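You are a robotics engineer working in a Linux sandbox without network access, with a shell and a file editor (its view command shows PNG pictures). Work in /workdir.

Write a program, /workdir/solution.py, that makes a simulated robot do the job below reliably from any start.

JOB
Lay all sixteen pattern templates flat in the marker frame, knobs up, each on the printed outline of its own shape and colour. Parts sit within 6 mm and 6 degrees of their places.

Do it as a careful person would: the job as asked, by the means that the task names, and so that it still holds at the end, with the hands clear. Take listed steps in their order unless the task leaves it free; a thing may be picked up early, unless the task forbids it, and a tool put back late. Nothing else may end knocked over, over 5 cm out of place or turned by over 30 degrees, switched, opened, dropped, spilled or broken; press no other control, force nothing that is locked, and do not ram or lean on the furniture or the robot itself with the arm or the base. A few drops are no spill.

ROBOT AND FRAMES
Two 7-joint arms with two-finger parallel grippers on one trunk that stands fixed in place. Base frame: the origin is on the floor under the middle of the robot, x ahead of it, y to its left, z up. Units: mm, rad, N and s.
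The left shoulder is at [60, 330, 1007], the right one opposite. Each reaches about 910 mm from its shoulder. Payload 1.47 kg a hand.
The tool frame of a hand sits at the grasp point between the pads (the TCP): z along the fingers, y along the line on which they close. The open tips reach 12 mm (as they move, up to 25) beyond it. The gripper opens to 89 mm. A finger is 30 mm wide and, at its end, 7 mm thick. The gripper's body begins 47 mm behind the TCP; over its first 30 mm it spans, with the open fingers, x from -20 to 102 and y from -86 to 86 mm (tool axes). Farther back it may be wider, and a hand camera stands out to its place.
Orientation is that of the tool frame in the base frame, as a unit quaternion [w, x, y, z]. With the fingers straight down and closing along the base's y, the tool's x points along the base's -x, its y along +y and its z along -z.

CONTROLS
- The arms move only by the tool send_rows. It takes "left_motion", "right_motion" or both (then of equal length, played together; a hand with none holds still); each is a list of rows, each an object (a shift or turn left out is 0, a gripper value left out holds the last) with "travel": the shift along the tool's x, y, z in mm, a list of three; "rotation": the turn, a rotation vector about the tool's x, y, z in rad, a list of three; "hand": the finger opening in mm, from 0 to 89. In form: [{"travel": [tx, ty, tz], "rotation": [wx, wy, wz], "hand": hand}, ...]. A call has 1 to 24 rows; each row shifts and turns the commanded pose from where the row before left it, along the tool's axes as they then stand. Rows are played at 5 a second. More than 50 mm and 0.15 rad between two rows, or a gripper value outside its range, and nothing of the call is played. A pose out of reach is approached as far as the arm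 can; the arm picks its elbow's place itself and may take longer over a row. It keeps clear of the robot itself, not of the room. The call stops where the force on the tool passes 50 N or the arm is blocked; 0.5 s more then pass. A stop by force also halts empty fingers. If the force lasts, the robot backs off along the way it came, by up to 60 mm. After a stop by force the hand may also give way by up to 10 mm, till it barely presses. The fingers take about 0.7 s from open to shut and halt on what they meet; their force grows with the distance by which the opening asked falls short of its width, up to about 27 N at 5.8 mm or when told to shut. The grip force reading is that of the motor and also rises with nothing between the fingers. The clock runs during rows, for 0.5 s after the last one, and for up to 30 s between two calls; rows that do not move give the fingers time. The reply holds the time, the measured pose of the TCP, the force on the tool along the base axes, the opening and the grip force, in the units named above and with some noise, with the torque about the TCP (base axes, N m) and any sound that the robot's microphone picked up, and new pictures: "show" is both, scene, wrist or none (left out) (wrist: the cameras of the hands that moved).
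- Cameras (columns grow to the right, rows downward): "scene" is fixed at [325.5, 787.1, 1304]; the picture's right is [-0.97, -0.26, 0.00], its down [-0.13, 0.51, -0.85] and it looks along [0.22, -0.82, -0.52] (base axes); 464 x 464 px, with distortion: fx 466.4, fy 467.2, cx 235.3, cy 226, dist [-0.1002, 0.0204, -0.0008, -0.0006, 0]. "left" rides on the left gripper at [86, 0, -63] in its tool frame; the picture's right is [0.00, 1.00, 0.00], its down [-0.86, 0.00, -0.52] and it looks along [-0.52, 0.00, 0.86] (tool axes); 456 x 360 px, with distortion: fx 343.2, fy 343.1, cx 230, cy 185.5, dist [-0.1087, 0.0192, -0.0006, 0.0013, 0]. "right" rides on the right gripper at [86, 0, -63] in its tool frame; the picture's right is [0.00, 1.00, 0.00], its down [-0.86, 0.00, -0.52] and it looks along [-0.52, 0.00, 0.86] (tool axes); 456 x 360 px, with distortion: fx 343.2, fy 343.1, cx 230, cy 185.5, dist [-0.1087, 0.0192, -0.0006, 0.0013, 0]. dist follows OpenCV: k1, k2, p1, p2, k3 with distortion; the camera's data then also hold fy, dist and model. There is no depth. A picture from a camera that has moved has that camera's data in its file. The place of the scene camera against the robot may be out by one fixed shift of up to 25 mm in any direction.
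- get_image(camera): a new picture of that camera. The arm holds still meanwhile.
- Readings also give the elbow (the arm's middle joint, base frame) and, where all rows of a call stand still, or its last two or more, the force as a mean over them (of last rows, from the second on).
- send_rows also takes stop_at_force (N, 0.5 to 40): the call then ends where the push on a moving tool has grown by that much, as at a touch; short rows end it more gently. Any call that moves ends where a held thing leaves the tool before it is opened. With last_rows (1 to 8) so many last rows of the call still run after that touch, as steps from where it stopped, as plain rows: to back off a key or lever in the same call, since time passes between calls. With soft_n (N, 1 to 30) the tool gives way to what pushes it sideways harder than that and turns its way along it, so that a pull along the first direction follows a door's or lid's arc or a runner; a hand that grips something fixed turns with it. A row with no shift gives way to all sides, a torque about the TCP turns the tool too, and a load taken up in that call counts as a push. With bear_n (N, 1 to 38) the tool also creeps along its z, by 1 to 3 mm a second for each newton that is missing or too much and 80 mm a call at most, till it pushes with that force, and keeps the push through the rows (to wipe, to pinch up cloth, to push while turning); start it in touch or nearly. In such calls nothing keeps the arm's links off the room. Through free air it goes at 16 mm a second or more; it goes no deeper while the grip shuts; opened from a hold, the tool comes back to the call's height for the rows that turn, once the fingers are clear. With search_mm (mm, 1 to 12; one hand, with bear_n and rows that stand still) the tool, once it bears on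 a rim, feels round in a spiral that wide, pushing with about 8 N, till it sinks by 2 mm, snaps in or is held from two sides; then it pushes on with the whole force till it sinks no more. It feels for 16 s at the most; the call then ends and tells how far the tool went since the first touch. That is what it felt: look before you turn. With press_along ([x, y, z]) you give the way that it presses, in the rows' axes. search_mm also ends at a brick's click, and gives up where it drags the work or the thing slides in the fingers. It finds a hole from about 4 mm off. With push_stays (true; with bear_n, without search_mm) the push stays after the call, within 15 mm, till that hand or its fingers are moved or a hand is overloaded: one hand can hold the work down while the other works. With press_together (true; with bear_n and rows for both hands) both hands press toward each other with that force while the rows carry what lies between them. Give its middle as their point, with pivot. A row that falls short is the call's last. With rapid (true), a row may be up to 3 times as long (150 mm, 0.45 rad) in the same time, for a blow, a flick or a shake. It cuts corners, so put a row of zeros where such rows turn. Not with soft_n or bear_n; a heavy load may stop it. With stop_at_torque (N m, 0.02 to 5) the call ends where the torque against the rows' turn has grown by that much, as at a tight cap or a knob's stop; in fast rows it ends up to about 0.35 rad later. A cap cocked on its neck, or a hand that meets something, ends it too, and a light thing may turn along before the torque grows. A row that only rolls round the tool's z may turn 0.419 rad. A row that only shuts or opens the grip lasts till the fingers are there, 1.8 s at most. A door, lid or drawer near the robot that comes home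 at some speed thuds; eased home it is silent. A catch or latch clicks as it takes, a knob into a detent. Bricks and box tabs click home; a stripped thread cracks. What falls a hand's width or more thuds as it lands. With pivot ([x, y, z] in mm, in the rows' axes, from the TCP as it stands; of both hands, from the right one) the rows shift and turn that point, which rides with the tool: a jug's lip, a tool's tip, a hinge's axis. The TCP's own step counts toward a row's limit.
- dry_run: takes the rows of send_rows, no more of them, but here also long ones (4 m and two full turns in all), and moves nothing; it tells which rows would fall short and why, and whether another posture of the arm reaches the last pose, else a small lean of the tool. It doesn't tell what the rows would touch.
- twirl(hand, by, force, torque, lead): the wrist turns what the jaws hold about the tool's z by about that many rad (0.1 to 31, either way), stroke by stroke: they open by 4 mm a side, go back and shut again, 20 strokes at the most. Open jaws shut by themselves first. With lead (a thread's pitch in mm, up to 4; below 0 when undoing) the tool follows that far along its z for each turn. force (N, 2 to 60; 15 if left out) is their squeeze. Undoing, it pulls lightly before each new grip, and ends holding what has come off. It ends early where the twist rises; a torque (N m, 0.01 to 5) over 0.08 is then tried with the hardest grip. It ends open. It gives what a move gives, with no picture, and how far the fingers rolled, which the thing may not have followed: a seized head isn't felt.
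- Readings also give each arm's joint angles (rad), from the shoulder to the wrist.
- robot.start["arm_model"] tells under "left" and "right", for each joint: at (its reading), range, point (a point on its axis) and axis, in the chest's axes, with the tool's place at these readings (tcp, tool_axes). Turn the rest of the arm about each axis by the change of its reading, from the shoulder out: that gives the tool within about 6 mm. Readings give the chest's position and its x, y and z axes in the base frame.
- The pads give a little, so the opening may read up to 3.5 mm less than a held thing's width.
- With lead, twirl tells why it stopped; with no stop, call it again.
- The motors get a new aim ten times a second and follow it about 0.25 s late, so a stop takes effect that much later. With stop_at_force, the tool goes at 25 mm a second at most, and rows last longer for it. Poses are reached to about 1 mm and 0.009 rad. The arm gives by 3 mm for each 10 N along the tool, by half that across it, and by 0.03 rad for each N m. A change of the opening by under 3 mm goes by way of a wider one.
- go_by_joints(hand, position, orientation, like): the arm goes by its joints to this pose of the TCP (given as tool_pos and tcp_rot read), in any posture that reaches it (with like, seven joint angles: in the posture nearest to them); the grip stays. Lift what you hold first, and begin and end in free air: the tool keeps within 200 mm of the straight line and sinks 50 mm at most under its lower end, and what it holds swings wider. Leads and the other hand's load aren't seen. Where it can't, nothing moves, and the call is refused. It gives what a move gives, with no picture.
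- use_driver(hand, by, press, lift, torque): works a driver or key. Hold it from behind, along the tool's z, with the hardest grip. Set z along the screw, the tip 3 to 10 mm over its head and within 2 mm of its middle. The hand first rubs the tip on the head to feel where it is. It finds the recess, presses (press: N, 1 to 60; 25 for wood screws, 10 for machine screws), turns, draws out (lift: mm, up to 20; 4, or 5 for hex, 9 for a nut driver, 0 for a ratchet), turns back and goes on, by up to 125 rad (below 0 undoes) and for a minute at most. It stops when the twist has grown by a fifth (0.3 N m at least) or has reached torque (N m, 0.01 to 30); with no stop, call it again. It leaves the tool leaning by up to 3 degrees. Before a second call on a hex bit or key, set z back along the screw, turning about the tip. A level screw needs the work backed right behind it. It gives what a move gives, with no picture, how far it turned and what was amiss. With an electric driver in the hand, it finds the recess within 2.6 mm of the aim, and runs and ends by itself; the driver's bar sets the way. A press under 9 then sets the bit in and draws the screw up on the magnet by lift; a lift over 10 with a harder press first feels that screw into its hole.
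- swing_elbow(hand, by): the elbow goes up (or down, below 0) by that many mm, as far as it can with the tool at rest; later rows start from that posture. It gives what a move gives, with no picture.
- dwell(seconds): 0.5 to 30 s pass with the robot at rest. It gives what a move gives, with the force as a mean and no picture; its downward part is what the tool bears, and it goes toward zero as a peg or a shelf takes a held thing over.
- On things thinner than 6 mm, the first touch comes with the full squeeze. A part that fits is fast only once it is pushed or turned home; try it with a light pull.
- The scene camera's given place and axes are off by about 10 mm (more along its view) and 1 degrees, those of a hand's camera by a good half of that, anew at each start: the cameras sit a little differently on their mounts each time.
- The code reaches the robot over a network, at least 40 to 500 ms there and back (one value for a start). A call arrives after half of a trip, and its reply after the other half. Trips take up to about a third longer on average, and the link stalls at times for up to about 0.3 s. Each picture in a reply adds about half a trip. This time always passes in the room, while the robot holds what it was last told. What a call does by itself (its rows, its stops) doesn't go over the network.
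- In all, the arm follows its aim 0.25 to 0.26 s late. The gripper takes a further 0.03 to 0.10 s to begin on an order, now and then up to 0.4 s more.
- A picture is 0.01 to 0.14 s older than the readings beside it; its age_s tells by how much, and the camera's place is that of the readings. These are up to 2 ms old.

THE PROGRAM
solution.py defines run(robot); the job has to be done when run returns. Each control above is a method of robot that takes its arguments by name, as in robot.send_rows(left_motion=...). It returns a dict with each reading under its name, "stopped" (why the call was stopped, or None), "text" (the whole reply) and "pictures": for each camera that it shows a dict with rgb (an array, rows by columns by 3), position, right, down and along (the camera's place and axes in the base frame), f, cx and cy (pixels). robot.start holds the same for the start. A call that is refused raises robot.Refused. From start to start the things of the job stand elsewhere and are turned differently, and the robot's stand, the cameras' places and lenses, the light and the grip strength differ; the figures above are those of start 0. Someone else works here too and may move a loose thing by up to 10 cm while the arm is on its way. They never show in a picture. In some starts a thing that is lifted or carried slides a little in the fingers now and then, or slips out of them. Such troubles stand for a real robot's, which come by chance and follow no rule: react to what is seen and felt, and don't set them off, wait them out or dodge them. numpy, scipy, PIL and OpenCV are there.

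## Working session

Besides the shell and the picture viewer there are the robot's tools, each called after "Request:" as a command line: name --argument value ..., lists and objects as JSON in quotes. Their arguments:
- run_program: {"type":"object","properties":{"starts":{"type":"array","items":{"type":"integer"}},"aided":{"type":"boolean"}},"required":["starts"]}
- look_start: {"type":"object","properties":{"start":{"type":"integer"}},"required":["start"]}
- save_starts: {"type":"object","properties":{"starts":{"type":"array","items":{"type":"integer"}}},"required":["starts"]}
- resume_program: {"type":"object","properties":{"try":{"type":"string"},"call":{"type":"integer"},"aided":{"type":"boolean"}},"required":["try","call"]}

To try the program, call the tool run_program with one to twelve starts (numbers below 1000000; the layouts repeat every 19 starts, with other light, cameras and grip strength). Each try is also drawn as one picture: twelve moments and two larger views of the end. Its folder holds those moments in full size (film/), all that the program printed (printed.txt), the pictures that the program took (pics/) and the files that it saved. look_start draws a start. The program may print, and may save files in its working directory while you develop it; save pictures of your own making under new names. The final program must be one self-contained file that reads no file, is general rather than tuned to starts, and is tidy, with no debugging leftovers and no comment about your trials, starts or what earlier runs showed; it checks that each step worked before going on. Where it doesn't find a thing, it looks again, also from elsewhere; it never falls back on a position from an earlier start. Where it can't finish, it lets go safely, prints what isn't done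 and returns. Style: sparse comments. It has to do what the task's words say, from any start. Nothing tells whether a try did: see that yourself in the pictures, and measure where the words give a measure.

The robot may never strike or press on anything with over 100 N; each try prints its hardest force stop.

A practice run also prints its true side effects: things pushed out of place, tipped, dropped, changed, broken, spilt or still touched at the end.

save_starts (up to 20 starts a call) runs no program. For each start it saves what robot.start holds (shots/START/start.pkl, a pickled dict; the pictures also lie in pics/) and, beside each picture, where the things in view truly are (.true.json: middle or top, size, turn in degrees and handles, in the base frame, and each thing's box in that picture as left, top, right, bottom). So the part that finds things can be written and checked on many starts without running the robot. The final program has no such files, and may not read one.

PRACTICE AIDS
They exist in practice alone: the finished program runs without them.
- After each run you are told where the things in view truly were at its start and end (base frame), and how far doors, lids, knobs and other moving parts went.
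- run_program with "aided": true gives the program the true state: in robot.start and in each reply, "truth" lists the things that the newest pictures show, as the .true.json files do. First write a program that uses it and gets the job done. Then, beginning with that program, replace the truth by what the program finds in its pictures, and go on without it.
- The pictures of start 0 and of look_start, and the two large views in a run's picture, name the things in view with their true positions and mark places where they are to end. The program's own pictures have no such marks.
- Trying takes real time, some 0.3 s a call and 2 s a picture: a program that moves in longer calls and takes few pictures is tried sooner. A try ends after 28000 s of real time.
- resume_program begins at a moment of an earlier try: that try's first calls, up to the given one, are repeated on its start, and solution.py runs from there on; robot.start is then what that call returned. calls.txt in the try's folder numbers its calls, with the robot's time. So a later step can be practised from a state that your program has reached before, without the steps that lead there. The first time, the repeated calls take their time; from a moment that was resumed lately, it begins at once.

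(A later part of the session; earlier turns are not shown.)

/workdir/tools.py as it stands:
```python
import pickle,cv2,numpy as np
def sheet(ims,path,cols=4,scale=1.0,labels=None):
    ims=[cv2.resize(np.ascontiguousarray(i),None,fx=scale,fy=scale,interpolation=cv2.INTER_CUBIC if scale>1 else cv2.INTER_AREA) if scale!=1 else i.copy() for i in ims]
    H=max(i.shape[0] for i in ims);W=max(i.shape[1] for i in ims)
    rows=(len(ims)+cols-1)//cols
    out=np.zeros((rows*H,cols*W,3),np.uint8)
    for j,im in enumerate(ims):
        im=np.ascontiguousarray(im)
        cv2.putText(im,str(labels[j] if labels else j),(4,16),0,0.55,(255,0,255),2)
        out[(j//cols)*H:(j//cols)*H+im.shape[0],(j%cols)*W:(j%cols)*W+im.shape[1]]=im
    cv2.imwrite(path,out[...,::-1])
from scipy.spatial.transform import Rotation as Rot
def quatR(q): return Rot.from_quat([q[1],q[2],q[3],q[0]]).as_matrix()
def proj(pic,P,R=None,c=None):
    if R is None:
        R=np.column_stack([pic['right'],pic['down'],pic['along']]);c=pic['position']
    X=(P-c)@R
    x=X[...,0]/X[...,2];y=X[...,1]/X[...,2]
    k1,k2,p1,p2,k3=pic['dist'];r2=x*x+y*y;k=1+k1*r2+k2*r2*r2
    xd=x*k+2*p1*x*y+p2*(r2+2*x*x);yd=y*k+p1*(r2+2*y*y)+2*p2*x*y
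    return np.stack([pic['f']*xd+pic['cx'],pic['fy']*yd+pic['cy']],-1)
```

```bash
cd /workdir && cat src/p4_survey.py src/p5_job.py
```

```text
# ---------------------------------------------------------------- what is where

OPEN, LOOSE = 28.0, 21.0
FLAT = (1.0, 1.0, 0.01, 1e-4, 1e-4, 0.03)
FROM_ABOVE = [(0, 35), (0, 42), (0, 25), (40, 33), (-40, 33), (75, 31), (-75, 31), (0, 50), (150, 5), (0, 10)]
FROM_LEFT = [(80, 10), (120, 10), (60, 25), (50, 40), (25, 50)]
FROM_RIGHT = [(-azimuth, lean) for azimuth, lean in FROM_LEFT]
FROM_BEHIND = [(150, -12), (-150, -12), (150, -20), (-150, -20), (0, 55)]
FROM_AHEAD = [(150, 25), (-150, 25), (120, 25), (-120, 25), (0, 12), (90, 35), (-90, 35), (0, 48)]


class GiveUp(Exception):
    pass


def aimed(target, distance, azimuth, lean):
    """The tool pose whose camera looks at a point from that far."""
    R = tool_turn(np.radians(azimuth), np.radians(lean))
    return pose(target - R @ (CAMERA[:3, 2] * distance + CAMERA[:3, 3]), R)


def within(T, half, points):
    return (abs(apply(inv(T), points)[..., :2]) < half).all(-1)


class Bench:
    """What is known of the table, and the looks that keep it up to date."""

    def __init__(self, robot):
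        self.arms = [Arm(robot, "left"), Arm(robot, "right")]
        self.active = None
        self.wall = (max(arm.tool[0, 3] for arm in self.arms) + 180, 0.0)
        self.floor = robot.start["chest position"][2] - 250
        self.frame = self.board = None
        self.pieces = []

    @property
    def table(self):
        return self.floor - FRAME_BASE - BOARD_THICK

    def laid(self):
        return [piece for piece in self.pieces if piece.slot]

    def solids(self, *without):
        return solids_of(p for p in self.pieces if p not in without) + rim_solids(self.frame)

    def room(self, without=None):
        solids = []
        if self.frame is not None:
            solids = self.solids(without) + [Solid(rectangle(*-FRAME_OUTER, *FRAME_OUTER), -FRAME_BASE, 0, self.frame)]
        if self.board is not None:
            solids.append(Solid(rectangle(*-BOARD_HALF, *BOARD_HALF), -BOARD_THICK, 0, self.board))
        return Room(self.wall, self.table, solids)

    def use(self, arm):
        """Only one arm at a time is over the table."""
        for other in self.arms:
            if other is not arm and np.linalg.norm(other.aim[:3, 3] - other.home[:3, 3]) > 30:
                other.travel(other.home, self.room())
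        self.active = arm

    def take(self, arm, tool):
        self.use(arm)
        arm.travel(tool, self.room())
        return arm.look()

    def look_at(self, arm, target, distance, ways):
        """A picture, if there is one to be had, from the first (azimuth, lean) way that the arm can take."""
        toward = target - arm.kinematics.shoulder
        bearing = np.degrees(np.arctan2(toward[1], toward[0]))
        tools = np.array([aimed(target, distance, bearing + azimuth, lean) for azimuth, lean in ways])
        good = (arm.kinematics.solve(tools)[1] > -0.05) & (self.room().slack(tools, OPEN) > 20)
        good &= (tools[:, 1, 3] * arm.side > -330) & (tools[:, 0, 3] > 230)
        for tool in tools[good][:2]:
            try:
                return [self.take(arm, tool)]
            except Retry as trouble:
                log("no view:", trouble)
        return []

    def look_round(self, point, distance=320):
        arm = self.arms[int(point[1] < 0)]
        target = np.array([min(point[0], self.wall[0] - 60), point[1], self.floor])
        return [v for ways in (FROM_ABOVE, FROM_LEFT, FROM_RIGHT) for v in self.look_at(arm, target, distance, ways)]

    def look_at_frame(self):
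        views = []
        for arm in sorted(self.arms, key=lambda arm: arm is not self.active):
            target = self.frame[:3, 3] + (0, 45 * arm.side, 0)
            for ways in (FROM_ABOVE, FROM_LEFT if arm.side > 0 else FROM_RIGHT, FROM_BEHIND):
                views += self.look_at(arm, target, 290, ways)
        return views

    def sweep(self, shift=0.0):
        views = []
        for arm in sorted(self.arms, key=lambda arm: arm is not self.active):
            for row, back in enumerate((120, 270, 410)):
                for side in (90, 270, 450)[::-1 if row == 1 else 1]:
                    middle = (self.frame if self.board is None else self.board)[1, 3]
                    target = np.array([self.wall[0] - back + shift / 2, middle + (side + shift) * arm.side, self.floor])
                    views += self.look_at(arm, target, 340, FROM_ABOVE)
        return views

    def first_look(self):
        """Finds the wall and the frame roughly, from where the hands can safely be."""
        views = []
        for arm in self.arms:
            views.append(arm.look())
            arm.grip(OPEN)
        for x, y, lean in ((450, 150, 60), (470, 260, 66), (430, 100, 45)):
            for arm in self.arms[::-1]:
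                tool = pose((x, y * arm.side - 30, self.floor + 280), tool_turn(0.25 * arm.side, np.radians(lean)))
                views.append(self.take(arm, tool))
                arm.gains = 72 / mat_shade([view for view in views if view.arm is arm])
            for view in views:
                view.calibrate(view.arm.mount, view.arm.gains)
            (score, p, yaw), z = max((spot_frame(Map(views, z, 5), np.radians(np.arange(0, 360, 4))), z)
                                     for z in self.floor + np.arange(-40, 41, 20))
            if score > 55000:
                self.floor, self.frame = z, level((*p, z), yaw)
                if self.find_wall(views):
                    return views
        raise GiveUp("the marker frame or the wall behind it was not found")

    def find_wall(self, views):
        score, edge, slope = spot_wall(Map(views, self.table, 1.5), self.frame[0, 3] + 110)
        if score > 8:
            self.wall = (edge + 6, slope)
        return score > 8

    def calibrate(self):
        """Measures how both cameras sit on their hands, with the frame's print as the target."""
        for _ in range(3):
            views, groups = self.first_look(), []
            for arm in self.arms:
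                target = self.frame[:3, 3] + (0, 30 * arm.side, 0)
                taken = [view for ways in (FROM_ABOVE, FROM_LEFT, FROM_RIGHT, FROM_BEHIND, FROM_AHEAD)
                         for view in self.look_at(arm, target, 250, ways)]
                fits = [fit_frame([view], self.frame, [], (20, 20, 15, 0.03, 0.03, 0.1), (12, 7, 3.5, 1.5))
                        for view in taken]
                groups.append([fit for fit in fits if fit.share > 0.6 and fit.found > 150])
                views += taken
            if min(map(len, groups)) < 3:
                continue
            frame, mounts, residual = fit_mounts(groups, self.frame)
            log("calibration", frame[:3, 3], residual, list(map(len, groups)))
            if residual < 0.5:
                self.frame, self.floor = frame, frame[2, 3]
                for arm, mount in zip(self.arms, mounts):
                    arm.mount = mount
                for view in views:
                    view.calibrate(view.arm.mount, view.arm.gains)
                return views
        raise GiveUp("the hand cameras could not be calibrated on the frame")

    def survey(self):
        views = self.calibrate() + self.sweep()
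        self.find_wall(views)
        score, p, yaw = spot_board(Map(views, self.floor - FRAME_BASE, 2), np.radians(np.arange(-8, 8.1, 0.5)))
        if score < 20000:
            raise GiveUp("the board under the frame was not found")
        self.board = level((*p, self.floor - FRAME_BASE), yaw)
        self.update(views)

    def shift_frame(self, frame):
        frame = level((*frame[:2, 3], self.floor), yaw_of(frame))
        for piece in self.laid():
            piece.T = frame @ inv(self.frame) @ piece.T
        self.frame = frame

    def track_frame(self, views, spread=(2, 2, 0.01, 1e-4, 1e-4, 0.01), reaches=(3.5, 1.5, 0.8)):
        """Follows the frame; tells whether the pictures show it about where it was."""
        laid = [(piece.shape, inv(self.frame) @ piece.T) for piece in self.laid()]
        loose = solids_of(piece for piece in self.pieces if not piece.slot)
        fit = fit_frame(views, self.frame, loose, spread, reaches, laid)
        log("   frame", fit.found, fit.tried, (fit.T - self.frame)[:2, 3], np.degrees(wrap(yaw_of(fit.T) - yaw_of(self.frame))))
        if fit.share > 0.55 and fit.found >= 15:
            self.shift_frame(fit.T)
        return fit.share > 0.55 or fit.tried < 15

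    def find_frame(self):
        for distance in (380, 430):
            views = self.look_round(self.frame[:3, 3], distance)
            score, p, yaw = spot_frame(Map(views, self.floor, 3), np.radians(np.arange(0, 360, 3)))
            self.shift_frame(level((*p, self.floor), yaw))
            if self.track_frame(views, (15, 15, 0.01, 1e-4, 1e-4, 0.1), (10, 6, 3, 1.5)):
                return views
        raise Retry("the frame was not found again")

    def settle(self, piece):
        """A template that is all but level lies on the frame's floor, the board or the table."""
        p = piece.T[:3, 3]
        z = self.table + BOARD_THICK * within(self.board, BOARD_HALF, p)
        z = self.floor if within(self.frame, FRAME_INNER, p) else z
        if tilt_of(piece.T) < 0.07 and abs(p[2] - z) < 3.5:
            solids = self.solids(piece)
            free = fit_piece(piece.shape, piece.T, piece.views, solids, (1, 1, 1, 0.02, 0.02, 0.02), (1,))
            flat = fit_piece(piece.shape, level((*p[:2], z), yaw_of(piece.T)), piece.views, solids, FLAT, (2.5, 1))
            if flat.share > free.share - 0.12:
                piece.T = flat.T

    def slot_of(self, piece):
        """The slot in which a template lies flat, if any."""
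        place = inv(self.frame) @ piece.T
        if place[2, 3] < 1.3 and apply(place, raised(piece.shape.outline, 0.0))[:, 2].max() < 3.2:
            for slot in SLOTS:
                off = inv(slot.T) @ place
                if (slot.shape is piece.shape and np.linalg.norm(off[:2, 3]) < 4.8
                        and min(abs(wrap(yaw_of(off) - turn)) for turn in slot.shape.turns) < 0.075):
                    return slot
        return None

    def confirm(self, piece, views):
        """Refits a template to new pictures; False where they show that it is no longer there."""
        views = best_views(views, piece.T[:3, 3], 4)
        if not views:
            return True
        spread = (2, 2, 1.5, 0.03, 0.03, 0.03)
        fit = fit_piece(piece.shape, piece.T, views, self.solids(piece), spread, (4, 2, 1))
        if max(map(fit.share_in, views)) < 0.6:
            log("   not confirmed", piece.shape.name, fit.found, fit.tried)
            return fit.tried < 12
        if len(views) > 1:
            piece.T, piece.views = fit.T, views
            if piece.slot:
                log("   laid", piece.shape.name, (inv(piece.slot.T) @ inv(self.frame) @ fit.T)[:3, 3], np.degrees(tilt_of(fit.T)), fit.found, fit.tried)
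            piece.slot = self.slot_of(piece)
            self.settle(piece)
        return True

    def on_bench(self, point):
        return within(self.board, BOARD_HALF + (170, 230), point) and self.room().to_wall(point) > -10

    def update(self, views):
        """Checks the frame and the known templates in new pictures, and adds the other templates in them."""
        if not self.track_frame(best_views(views[::-1], self.frame[:3, 3], 3)):
            views = self.find_frame()
        for piece in list(self.pieces):
            if not self.confirm(piece, views):
                self.pieces.remove(piece)
        for slot in SLOTS:
            T = shifted(self.frame @ slot.T, self.frame[:3, :2] @ slot.pack * 0.7)
            if all(np.linalg.norm((piece.T - T)[:2, 3]) > 15 for piece in self.pieces):
                piece = Piece(slot.shape, T)
                if self.confirm(piece, views) and piece.slot and painted(piece):
                    self.pieces.append(piece)
        for piece in find_pieces(views, self.pieces, rim_solids(self.frame), self.table, self.on_bench):
            self.pieces.append(piece)
            piece.slot = self.slot_of(piece)
            self.settle(piece)
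            log("   found", piece.shape.name, piece.T[:3, 3], np.degrees(yaw_of(piece.T)), np.degrees(tilt_of(piece.T)), piece.misfit)


# ---------------------------------------------------------------- grips and places

AZIMUTHS = np.radians(np.arange(0, 360, 15))
LEANS = np.radians([-60, -45, -30, -15, 0, 10, 20, 30, 40, 50, 60, 72])
BACK_OFF = 70.0


def grip_on_knob(azimuth, lean):
    """The tool in a template's axes: the fingers' lower corner just over the plate and close to the knob."""
    R, tilt = tool_turn(azimuth, lean), abs(lean)
    shift = np.sign(lean) * 15 * np.cos(tilt) * np.clip(tilt / 0.68 - 0.25, 0, 1.6)
    tip = np.array([shift * np.cos(azimuth), shift * np.sin(azimuth), PLATE + 2 + 15 * np.sin(tilt)])
    return pose(tip - FINGERTIP * R[:, 2], R)


GRIPS = np.array([[grip_on_knob(azimuth, lean) for lean in LEANS] for azimuth in AZIMUTHS])
LEAN_COST = np.array([9.0, 6.0, 3.0, 1.2, 0.15, 0.0, 0.0, 0.2, 0.7, 2.0, 4.0, 7.0])
# Held more aslant than this, a template is set down edge first.
RESTING = np.clip(np.arange(len(LEANS)), 2, 9)


def squared(held):
    """A template's pose in the tool once the pads have centred and squared its knob."""
    z = unit(held[:3, 2] * (1, 0, 1))
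    y = unit(np.cross(z, held[:3, 0]))
    knob = apply(held, UP * 16) * (1, 0, 1)
    return pose(knob - 16 * z, np.column_stack([np.cross(y, z), y, z]))


def backed(tool, by=BACK_OFF):
    return tool @ pose((0, 0, -by))


def way_in_slack(room, tools, gap):
    ways = [backed(tools, by) for by in (0, 8, 20, 40, BACK_OFF)] + [shifted(tools, UP * 20), shifted(tools, UP * 45)]
    return np.min([room.slack(way, gap) for way in ways], 0)


def gaps(outline, obstacles, shifts):
    """The least gap between a convex outline and convex obstacles, for each shift of the outline."""
    least = np.full(len(shifts), np.inf)
    for obstacle in obstacles:
        axes = np.vstack([normals(outline), -normals(obstacle)])
        apart = (obstacle @ axes.T).min(0) - (outline @ axes.T).max(0)
        least = np.minimum(least, (apart - shifts @ axes.T).max(1))
    return least


def footprint(shape, T):
    return apply(T, raised(shape.outline, 0.0))[:, :2]


def rim_outlines(T):
    return [solid.corners[:4, :2] for solid in rim_solids(T)]


class Move:
    """A template taken with one grip to a slot (turned one of its ways) or to a resting place."""

    def __init__(self, cost, arm, piece, grip, slot=None, turn=0.0, rest=None):
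        self.cost, self.arm, self.piece, self.grip = cost, arm, piece, grip
        self.slot, self.turn, self.rest = slot, turn, rest


class Planner:
    def __init__(self, bench):
        self.bench = bench
        self.random = np.random.default_rng(0)

    def costs(self, tools, room, gap):
        """For each arm and tool pose, how awkward it is to get there; infinite where it can't be done."""
        flat = tools.reshape(-1, 4, 4)
        slack = way_in_slack(room, flat, gap)
        costs = np.full((2, len(flat)), np.inf)
        for cost, arm in zip(costs, self.bench.arms):
            ok = (slack > 0) & (np.linalg.norm(flat[:, :3, 3] - arm.kinematics.shoulder, axis=1) < 930)
            ok &= flat[:, 1, 3] * arm.side > -330
            if ok.any():
                ease = np.minimum(arm.kinematics.solve(flat[ok])[1], arm.kinematics.solve(backed(flat[ok]))[1] + 0.05)
                cost[ok] = (np.where(ease > -0.1, 25 * np.maximum(0, 0.25 - ease) ** 2, np.inf)
                            + 0.02 * np.maximum(0, 12 - slack[ok]) ** 2)
        return costs.reshape(2, *tools.shape[:-2])

    def resting_places(self, piece, near, count):
        """Level places, well apart, with the turns at which a template lies free there."""
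        bench, room = self.bench, self.bench.room(piece)
        others = [footprint(p.shape, p.T) for p in bench.pieces if p is not piece] + rim_outlines(bench.frame)
        places = []
        for T, half in ((bench.board, BOARD_HALF), (bench.frame, FRAME_INNER)):
            x, y = (np.arange(-h + 30, h - 29, 15) for h in half)
            points = apply(T, block_points(x, y, [0]))
            if T is bench.board:
                points = points[~within(bench.frame, FRAME_OUTER, points)]
            free = []
            for yaw in AZIMUTHS:
                outline = footprint(piece.shape, level((0, 0, 0), yaw))
                corners = points[:, None] + raised(outline, 0.0)
                free.append((gaps(outline, others, points[:, :2]) > 9) & within(T, half + 3, corners).all(1)
                            & (room.to_wall(corners).min(1) > 25))
            places += [(p, turns) for p, turns in zip(points, np.array(free).T) if turns.any()]
        places.sort(key=lambda place: np.linalg.norm(place[0][:2] - near) - 120 * place[1].mean())
        chosen = []
        for point, turns in places:
            if len(chosen) < count and all(np.linalg.norm(point - other) > 70 for other, _ in chosen):
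                chosen.append((point, turns))
        return chosen

    def plan(self, piece, slot):
        bench, room = self.bench, self.bench.room(piece)
        taking = self.costs(piece.T @ GRIPS, room, OPEN) + LEAN_COST
        taking += self.random.uniform(0, min(piece.failures, 3) * 1.5, taking.shape)
        taking += np.array([0.3 * (arm is not bench.active) for arm in bench.arms])[:, None, None]
        laying = np.array([self.costs(bench.frame @ slot.T @ level((*slot.pack @ slot.T[:2, :2], 0), turn) @ GRIPS,
                                      room, LOOSE) for turn in slot.shape.turns])
        laying[..., (LEANS < -0.3) | (LEANS > 0.9)] = np.inf
        total = taking + laying
        turn, arm, azimuth, lean = at = np.unravel_index(total.argmin(), total.shape)
        best = Move(total[at], bench.arms[arm], piece, GRIPS[azimuth, lean], slot, slot.shape.turns[turn])
        if best.cost < 4 or not np.isfinite(taking.min()) or not np.isfinite(laying.min()):
            return best
        laying = laying.min(0) + LEAN_COST
        near = np.array([min(piece.T[0, 3], bench.frame[0, 3]) - 60, (piece.T[1, 3] + 2 * bench.frame[1, 3]) / 3])
        for point, free in self.resting_places(piece, near, 7):
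            resting = self.costs(shifted(GRIPS, point), room, OPEN)
            for k in np.flatnonzero(free):
                turned = np.roll(resting, -k, 1)
                first = taking + turned[..., RESTING]
                cost = first.min() + min((laying + turned).min(), 30 + abs(point[1]) / 50) + 3
                if cost < best.cost:
                    arm, azimuth, lean = np.unravel_index(first.argmin(), first.shape)
                    best = Move(cost, bench.arms[arm], piece, GRIPS[azimuth, lean], rest=level(point, AZIMUTHS[k]))
        return best

    def ways_to_rest(self, arm, piece, held):
        """Poses at which a template can be set down with the grip that it is in, the easiest first."""
        room, ways = self.bench.room(piece), []
        for point, free in self.resting_places(piece, np.array([520, arm.tool[1, 3]]), 8):
            rests = np.array([level(point, yaw) for yaw in AZIMUTHS[free]])
            costs = self.costs(rests @ inv(held), room, OPEN)[self.bench.arms.index(arm)]
            ways.append((costs.min() + np.linalg.norm(point - arm.tool[:3, 3]) / 200, rests[costs.argmin()]))
        return [rest for cost, rest in sorted(ways, key=lambda way: way[0]) if np.isfinite(cost)]

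    def next_move(self, patient):
        """The best move for the next open slot; unless patient, for a later one if that has none."""
        bench = self.bench
        for slot in SLOTS:
            if all(piece.slot is not slot for piece in bench.pieces):
                pieces = [p for p in bench.pieces if p.shape is slot.shape and not p.slot and p.failures < 7]
                moves = [self.plan(piece, slot) for piece in pieces]
                move = min(moves, key=lambda move: move.cost, default=None)
                if move and np.isfinite(move.cost):
                    return move
                if patient:
                    break
        return None

    def berths(self, slot):
        """In the frame: where a template goes in with most room, and where it lies packed against the others."""
        bench = self.bench
        obstacles = rim_outlines(np.eye(4)) + [footprint(p.shape, inv(bench.frame) @ p.T) for p in bench.laid()]
        filled = [piece.slot for piece in bench.laid()]
        pack = slot.pack * all(other in filled for other in SLOTS[:SLOTS.index(slot)])
        steps = np.arange(-3.6, 3.7, 0.15)
        shifts = block_points(steps, steps, [0])[:, :2]
        turns = np.radians(np.arange(-1.5, 1.6, 0.25))[:, None]
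        gap = np.array([gaps(footprint(slot.shape, slot.T @ level((0, 0, 0), turn)), obstacles, shifts)
                        for turn in turns[:, 0]])
        entering = -np.minimum(gap, 2.4) + 0.04 * np.linalg.norm(shifts - pack, axis=1) + 14 * abs(turns)
        lying = 4 * np.maximum(0, -gap) + np.linalg.norm(shifts - pack, axis=1) + 70 * abs(turns)
        best = [np.unravel_index(cost.argmin(), cost.shape) for cost in (entering, lying)]
        log("   berths", shifts[best[0][1]], gap[best[0]], shifts[best[1][1]], gap[best[1]])
        return [shifted(slot.T @ level((0, 0, 0), turns[i, 0]), (*shifts[j], 0)) for i, j in best]
```

```bash
cd /workdir && cat src/p6_run.py; cat recorder.py; cat dev.py; cat pv.py
```

```text
# ---------------------------------------------------------------- the job

class Job:
    def __init__(self, robot):
        self.bench = Bench(robot)
        self.planner = Planner(self.bench)
        self.held = None

    def follow_hand(self, arm, piece):
        piece.T = arm.tool @ self.held

    def load(self, piece):
        return apply(self.held, np.vstack([solid.corners for solid in piece.shape.solids(np.eye(4))]))

    def lift_height(self, tool, piece):
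        return self.bench.room(piece).top + 9 - apply(tool, self.load(piece))[:, 2].min()

    def check_place(self, piece, view):
        """Measures a template from close by, together with the earlier pictures while they agree."""
        bench, solids = self.bench, self.bench.solids(piece)
        for views, spread in (([view] + piece.views[:3], (3, 3, 5, 0.1, 0.1, 0.1)), ([view], (6, 6, 1, 0.03, 0.03, 0.2))):
            fit = fit_piece(piece.shape, piece.T, views, solids, spread, (6, 3, 1.5, 0.8))
            log("   place", fit.found, fit.tried, fit.share_in(view), (fit.T - piece.T)[:3, 3], np.degrees(tilt_of(fit.T)))
            if fit.share_in(view) > 0.65 and fit.share > 0.6:
                piece.T, piece.views = fit.T, views
                bench.settle(piece)
                return
        raise Retry("the template is not where it was")

    def pick(self, arm, piece, grip):
        bench = self.bench
        self.check_place(piece, bench.take(arm, backed(piece.T @ grip)))
        tool = piece.T @ grip
        if way_in_slack(bench.room(piece), tool[None], OPEN)[0] < -3:
            raise Retry("no room for the fingers")
        arm.move(backed(tool), backed(tool, 32))
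        arm.trim(backed(tool, 32), 1.2)
        if not arm.feel(backed(tool, 6)) or not arm.feel(tool, step=2.0):
            log("   touched", (inv(tool) @ arm.tool)[:3, 3])
            if (inv(tool) @ arm.tool)[2, 3] < -4.5:
                raise Retry("the fingers met something above the template")
            arm.move(shifted(arm.aim, UP * 1.5))
        arm.grip(0)
        log("   gripped", arm.gap, (inv(tool) @ arm.tool)[:3, 3])
        if not arm.holds():
            raise Retry("the fingers missed the knob")
        self.held = squared(inv(arm.tool) @ piece.T)
        piece.slot, piece.views = None, []
        up = shifted(arm.aim, UP * self.lift_height(arm.aim, piece))
        arm.move(shifted(arm.aim, (-1, 0, 8)), shifted(up, (-4, 0, 0)))

    def check_grip(self, arm, piece, view):
        """Measures how the template sits in the fingers."""
        if not arm.holds():
            raise Retry("the template left the fingers")
        solids = [s for s in self.bench.solids(piece) if s.colour]
        T = arm.tool @ self.held
        axes = T[:3, :3].T @ np.column_stack([np.cross(arm.tool[:3, 1], T[:3, 2]), arm.tool[:3, 1], T[:3, 2]])
        fits = [fit_piece(piece.shape, T, [view], solids, spread, reaches, axes=axes) for spread, reaches in (
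            ((0.7, 0.25, 0.15, 0.002, 0.004, 0.02), (2.5, 1.2, 0.7)),
            ((3, 0.3, 3, 0.004, 0.1, 0.15), (8, 4, 2, 1, 0.7)))]
        for fit in fits:
            d = inv(T) @ fit.T
            log("   grip", fit.found, fit.tried, axes.T @ d[:3, 3], np.degrees(axes.T @ rotvec(d)))
        fit = fits[1] if fits[1].share > fits[0].share + 0.08 else fits[0]
        if fit.share < 0.5 or fit.found < 8:
            raise Retry("the template was not seen in the fingers")
        self.held = inv(arm.tool) @ fit.T
        self.follow_hand(arm, piece)

    def bring(self, arm, piece, target):
        tool = target @ inv(self.held)
        hover = shifted(tool, UP * self.lift_height(tool, piece))
        arm.carry(hover, self.bench.room(piece), self.load(piece), tool)
        if not arm.holds():
            raise Retry("the template left the fingers")

    def release(self, arm, piece, gap):
        self.follow_hand(arm, piece)
        self.held = None
        arm.grip(gap)
        tool = arm.aim
        arm.move(backed(tool, 12), backed(tool, 30), backed(tool))
        arm.send([arm.aim], OPEN, show="wrist")
        return arm.view()

    def insert(self, arm, piece, entry, rest):
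        """Lowers a template between its neighbours and packs it; tells whether it came down on the floor."""
        def tool(place, height):
            return shifted(self.bench.frame @ place, UP * height) @ inv(self.held)

        def report(name, place):
            d = inv(self.bench.frame @ place) @ arm.tool @ self.held
            log("   " + name, d[:3, 3], np.degrees(rotvec(d)), arm.force)

        if not arm.feel(tool(entry, 9)):
            report("blocked high", entry)
            return False
        arm.trim(tool(entry, 8.5))
        report("over", entry)
        if not arm.feel(tool(entry, 2), 2.0, 1.2):
            report("blocked", entry)
            return (arm.tool @ self.held)[2, 3] - self.bench.floor < 1.3
        arm.feel(tool(rest, 2), 2.0, 0.8)
        report("packed", rest)
        touched = not arm.feel(shifted(arm.aim, UP * -6), 3.0, 1.0)
        report("down", rest)
        return touched and (arm.tool @ self.held)[2, 3] - self.bench.floor < 1.3

    def lay(self, arm, piece, slot, turn):
        bench, turn = self.bench, level((0, 0, 0), turn)
        self.bring(arm, piece, bench.frame @ slot.T @ turn)
        for attempt in range(4):
            view = arm.look()
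            self.check_grip(arm, piece, view)
            if not bench.track_frame([view]):
                raise Retry("the frame is not where it was")
            entry, rest = (place @ turn for place in self.planner.berths(slot))
            entry = shifted(entry, (*self.planner.random.normal(0, 0.3 * attempt, 2), 0))
            tool = bench.frame @ entry @ inv(self.held)
            if way_in_slack(bench.room(piece), tool[None], LOOSE)[0] < -8:
                raise Retry("no room for the fingers in the frame")
            arm.move(shifted(tool, UP * (arm.aim[2, 3] - tool[2, 3])))
            if self.insert(arm, piece, entry, rest):
                break
            arm.move(shifted(arm.aim, UP * self.lift_height(arm.aim, piece)))
        else:
            raise Retry("the template did not go in")
        view = self.release(arm, piece, LOOSE)
        piece.T = level((*piece.T[:2, 3], bench.floor), yaw_of(piece.T))
        bench.track_frame([view])
        fit = fit_piece(piece.shape, piece.T, [view], bench.solids(piece), FLAT, (2.5, 1.2, 0.7))
        log("   lies", fit.found, fit.tried, (inv(bench.frame @ rest) @ fit.T)[:3, 3], np.degrees(yaw_of(inv(bench.frame @ rest) @ fit.T)))
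        piece.T, piece.views = fit.T, [view]
        piece.slot = bench.slot_of(piece)
        if fit.share < 0.55 or piece.slot is not slot:
            raise Retry("the template does not lie on its outline")
        for other in bench.laid():
            if other is not piece and np.linalg.norm((other.T - piece.T)[:2, 3]) < 110:
                fit = fit_piece(other.shape, other.T, [view], bench.solids(other), np.multiply(FLAT, 0.2), (1.5, 0.7))
                other.T = fit.T if fit.share > 0.6 else other.T

    def set_down(self, arm, piece, rest):
        """Sets a template down at a free place; tells whether it did."""
        grip = inv(self.held)
        lean = np.arctan2(grip[2, 0], -grip[2, 2])
        target = rest @ pose(rot=grip[:3, 1] * (np.clip(lean, *LEANS[RESTING[[0, -1]]]) - lean))
        target[2, 3] += rest[2, 3] - apply(target, raised(piece.shape.outline, 0.0))[:, 2].min()
        self.bring(arm, piece, target)
        tool = target @ grip
        if arm.feel(shifted(tool, UP * 5)):
            arm.feel(shifted(tool, UP * -8), 3.0, 1.5)
        log("   set down", (arm.tool - tool)[:3, 3])
        if arm.tool[2, 3] > tool[2, 3] + 9:
            arm.move(shifted(arm.aim, UP * self.lift_height(arm.aim, piece)))
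            return False
        view = self.release(arm, piece, OPEN)
        piece.T = level((*piece.T[:2, 3], rest[2, 3]), yaw_of(piece.T))
        self.check_place(piece, view)
        return True

    def put_aside(self, arm, piece):
        """Frees the hand: at a free place if one can be reached, else gently where it is."""
        bench = self.bench
        try:
            arm.move(shifted(arm.aim, UP * max(0, self.lift_height(arm.aim, piece))))
            for rest in self.planner.ways_to_rest(arm, piece, self.held)[:3]:
                if self.set_down(arm, piece, rest):
                    return
        except Retry as trouble:
            log("  while putting aside:", trouble)
        if self.held is not None and arm.holds():
            arm.feel(shifted(arm.aim, UP * (bench.table + 20 - arm.aim[2, 3])), step=3.0)
            self.release(arm, piece, OPEN)

    def recover(self, arm, piece):
        """After a step that failed: frees the hand, draws it back and looks again."""
        bench = self.bench
        if self.held is not None and arm.holds():
            self.put_aside(arm, piece)
        if self.held is not None:
            self.follow_hand(arm, piece)
            self.held = None
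        arm.grip(OPEN)
        if arm.tool[2, 3] < bench.floor + 70:
            arm.move(backed(arm.aim, 15), backed(arm.aim, 55))
        log("  looking round", piece.T[:3, 3])
        bench.update(bench.look_round(piece.T[:3, 3]))

    def make(self, move):
        arm, piece = move.arm, move.piece
        log(piece.shape.name, arm.name, "slot", SLOTS.index(move.slot) if move.slot else move.rest[:3, 3], "lean", np.degrees(np.arcsin(move.grip[2, 0])), "cost", move.cost)
        try:
            self.pick(arm, piece, move.grip)
            if move.slot:
                self.lay(arm, piece, move.slot, move.turn)
            else:
                piece.failures += 0.5
                if not self.set_down(arm, piece, move.rest):
                    raise Retry("the resting place is taken")
        except Retry as trouble:
            log("  TROUBLE:", trouble)
            piece.failures += 1
            self.recover(arm, piece)

    def open_slots(self):
        return [slot for slot in SLOTS if all(piece.slot is not slot for piece in self.bench.pieces)]

    def work(self):
        bench, sweeps = self.bench, 0
        bench.survey()
        for _ in range(90):
            try:
                if not self.open_slots():
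                    bench.update(bench.look_at_frame())
                    if not self.open_slots():
                        return
                move = self.planner.next_move(patient=sweeps < 2)
                if move:
                    self.make(move)
                elif sweeps < 5:
                    sweeps += 1
                    log("SWEEP")
                    bench.update(bench.sweep(50.0 * (sweeps % 3 - 1)) + bench.look_at_frame())
                else:
                    raise GiveUp("no template for them was found within reach")
            except Retry as trouble:
                log("  TROUBLE outside a move:", trouble)
        raise GiveUp("too many steps failed")

    def stand_clear(self):
        for arm in self.bench.arms:
            try:
                if self.held is not None and arm.holds():
                    arm.feel(shifted(arm.aim, UP * (self.bench.table + 20 - arm.aim[2, 3])), step=3.0)
                    arm.grip(OPEN)
                    arm.move(backed(arm.aim))
                if np.linalg.norm(arm.aim[:3, 3] - arm.home[:3, 3]) > 30:
                    arm.travel(arm.home, self.bench.room())
            except Retry as trouble:
                print(f"The {arm.name} arm did not get back to its side: {trouble}.")


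def run(robot):
    job = Job(robot)
    try:
        job.work()
        print("All sixteen templates lie flat on their outlines.")
    except (GiveUp, Retry, robot.Refused) as trouble:
        print("Not laid:", ", ".join(slot.shape.name for slot in job.open_slots()), f"({trouble}).")
    job.stand_clear()


import pickle as _pickle, time as _time
_run = run
np.set_printoptions(suppress=True, linewidth=200, precision=2)
_LOG = []
def log(*a):
    _LOG.append(f'{len(REC.log)} ' + ' '.join(str(np.round(x, 2) if isinstance(x, (float, np.floating, np.ndarray)) else x) for x in a))
    if 'TROUBLE' in _LOG[-1] or 'SWEEP' in _LOG[-1]: print(_LOG[-1][:150])
class _Rec:
    def __init__(s, robot):
        s._r = robot; s.log = []; s.start = robot.start; s.Refused = robot.Refused
    def __getattr__(s, k):
        f = getattr(s._r, k)
        def call(**kw):
            try: r = f(**kw)
            except s._r.Refused as e:
                s.log.append((k, kw, {'refused': str(e), 'pictures': {}})); log('REFUSED', k, e); raise
            s.log.append((k, kw, r))
            if r.get('stopped') and 'stop_at_force' not in kw: log('STOPPED', r['stopped'])
            return r
        return call
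def run(robot):
    global REC
    REC = rec = _Rec(robot)
    t = _time.time()
    try: _run(rec)
    finally:
        _pickle.dump(dict(start=robot.start, log=rec.log), open('log.pkl', 'wb'))
        open('log.txt', 'w').write('\n'.join(_LOG) + f'\nreal {_time.time() - t:.0f} s cpu {_time.process_time():.0f}\n')
import pickle,sys,time,glob
from tools import sheet,quatR
for f in sorted(glob.glob('/workdir/src/p*.py')): exec(compile(open(f).read(),f,'exec'))
np.set_printoptions(suppress=True,linewidth=170,precision=2)
def mkview(r,h):
    return View(r['pictures'][h],pose(r[h+'_tool_pos'],quatR(r[h+'_tcp_rot'])),r[h+'_finger_gap'])
def truth(i):
    th={}
    for c in ['scene','left','right']:
        import json
        for t in json.load(open(f'/workdir/shots/{i%19}/pics/000_{c}.true.json'))['things']: th[(t['name'],tuple(t['centre']))]=t
    return list(th.values())
import re,os
def rundir(i): return [d for d in sorted(glob.glob(f'/workdir/runs/00[789]_start{i}'))][-1]
def survey(i):
    L=pickle.load(open(rundir(i)+'/log.pkl','rb'))
    out=[(h,mkview(L['start'],h)) for h in('left','right')]
    for k,kw,r in L['log']:
        for h in r['pictures']: out.append((h,mkview(r,h)))
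    first=out[:4]
    gains={h:72/mat_shade([v for g,v in first if g==h]) for h in('left','right')}
    m0=pose(CAMERA[:3,:3].T@CAMERA[:3,3])
    for h,v in out: v.calibrate(m0,gains[h]); v.hand=h
    return L['start'],[v for h,v in out],gains
def calibrated(i):
    st,V,gains=survey(i)
    F,M=pickle.load(open(f'/workdir/cal/{i}.pkl','rb'))
    for v in V: v.calibrate(M[v.hand],gains[v.hand])
    return st,V,F
def log(*a):
    print(*[np.round(x,2) if isinstance(x,(float,np.floating,np.ndarray)) else x for x in a])
class FakeRobot:
    def __init__(s,st): s.start=st
def bench_of(i):
    st=pickle.load(open(f'/workdir/shots/{i}/start.pkl','rb'))
    F,M=pickle.load(open(f'/workdir/cal/{i}.pkl','rb'));b,w,P=pickle.load(open(f'/workdir/cal/p{i}.pkl','rb'))
    B=Bench(FakeRobot(st));B.frame=F;B.floor=F[2,3];B.board=level((*b[1],752),b[2]);B.wall=(w[1]+6,w[2])
    B.pieces=[Piece(SHAPES[n],T) for n,T in P]
    for p in B.pieces:
        if tilt_of(p.T)<0.06: p.T=level((*p.T[:2,3],752 if within(B.board,BOARD_HALF,p.T[:3,3]) else 740),yaw_of(p.T))
    return B
import sys,pickle,glob
from tools import *
d=sys.argv[1];L=pickle.load(open(glob.glob(f'runs/{d}*')[0]+'/log.pkl','rb'))['log']
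idx=[]
for a in sys.argv[2:]:
    if '-' in a: x,y=map(int,a.split('-')); idx+=[i for i in range(x,y+1) if L[i-1][2]['pictures']]
    else: idx.append(int(a))
ims=[p['rgb'] for i in idx for p in L[i-1][2]['pictures'].values()]
sheet(ims,'v/a.png',3,labels=idx)
```

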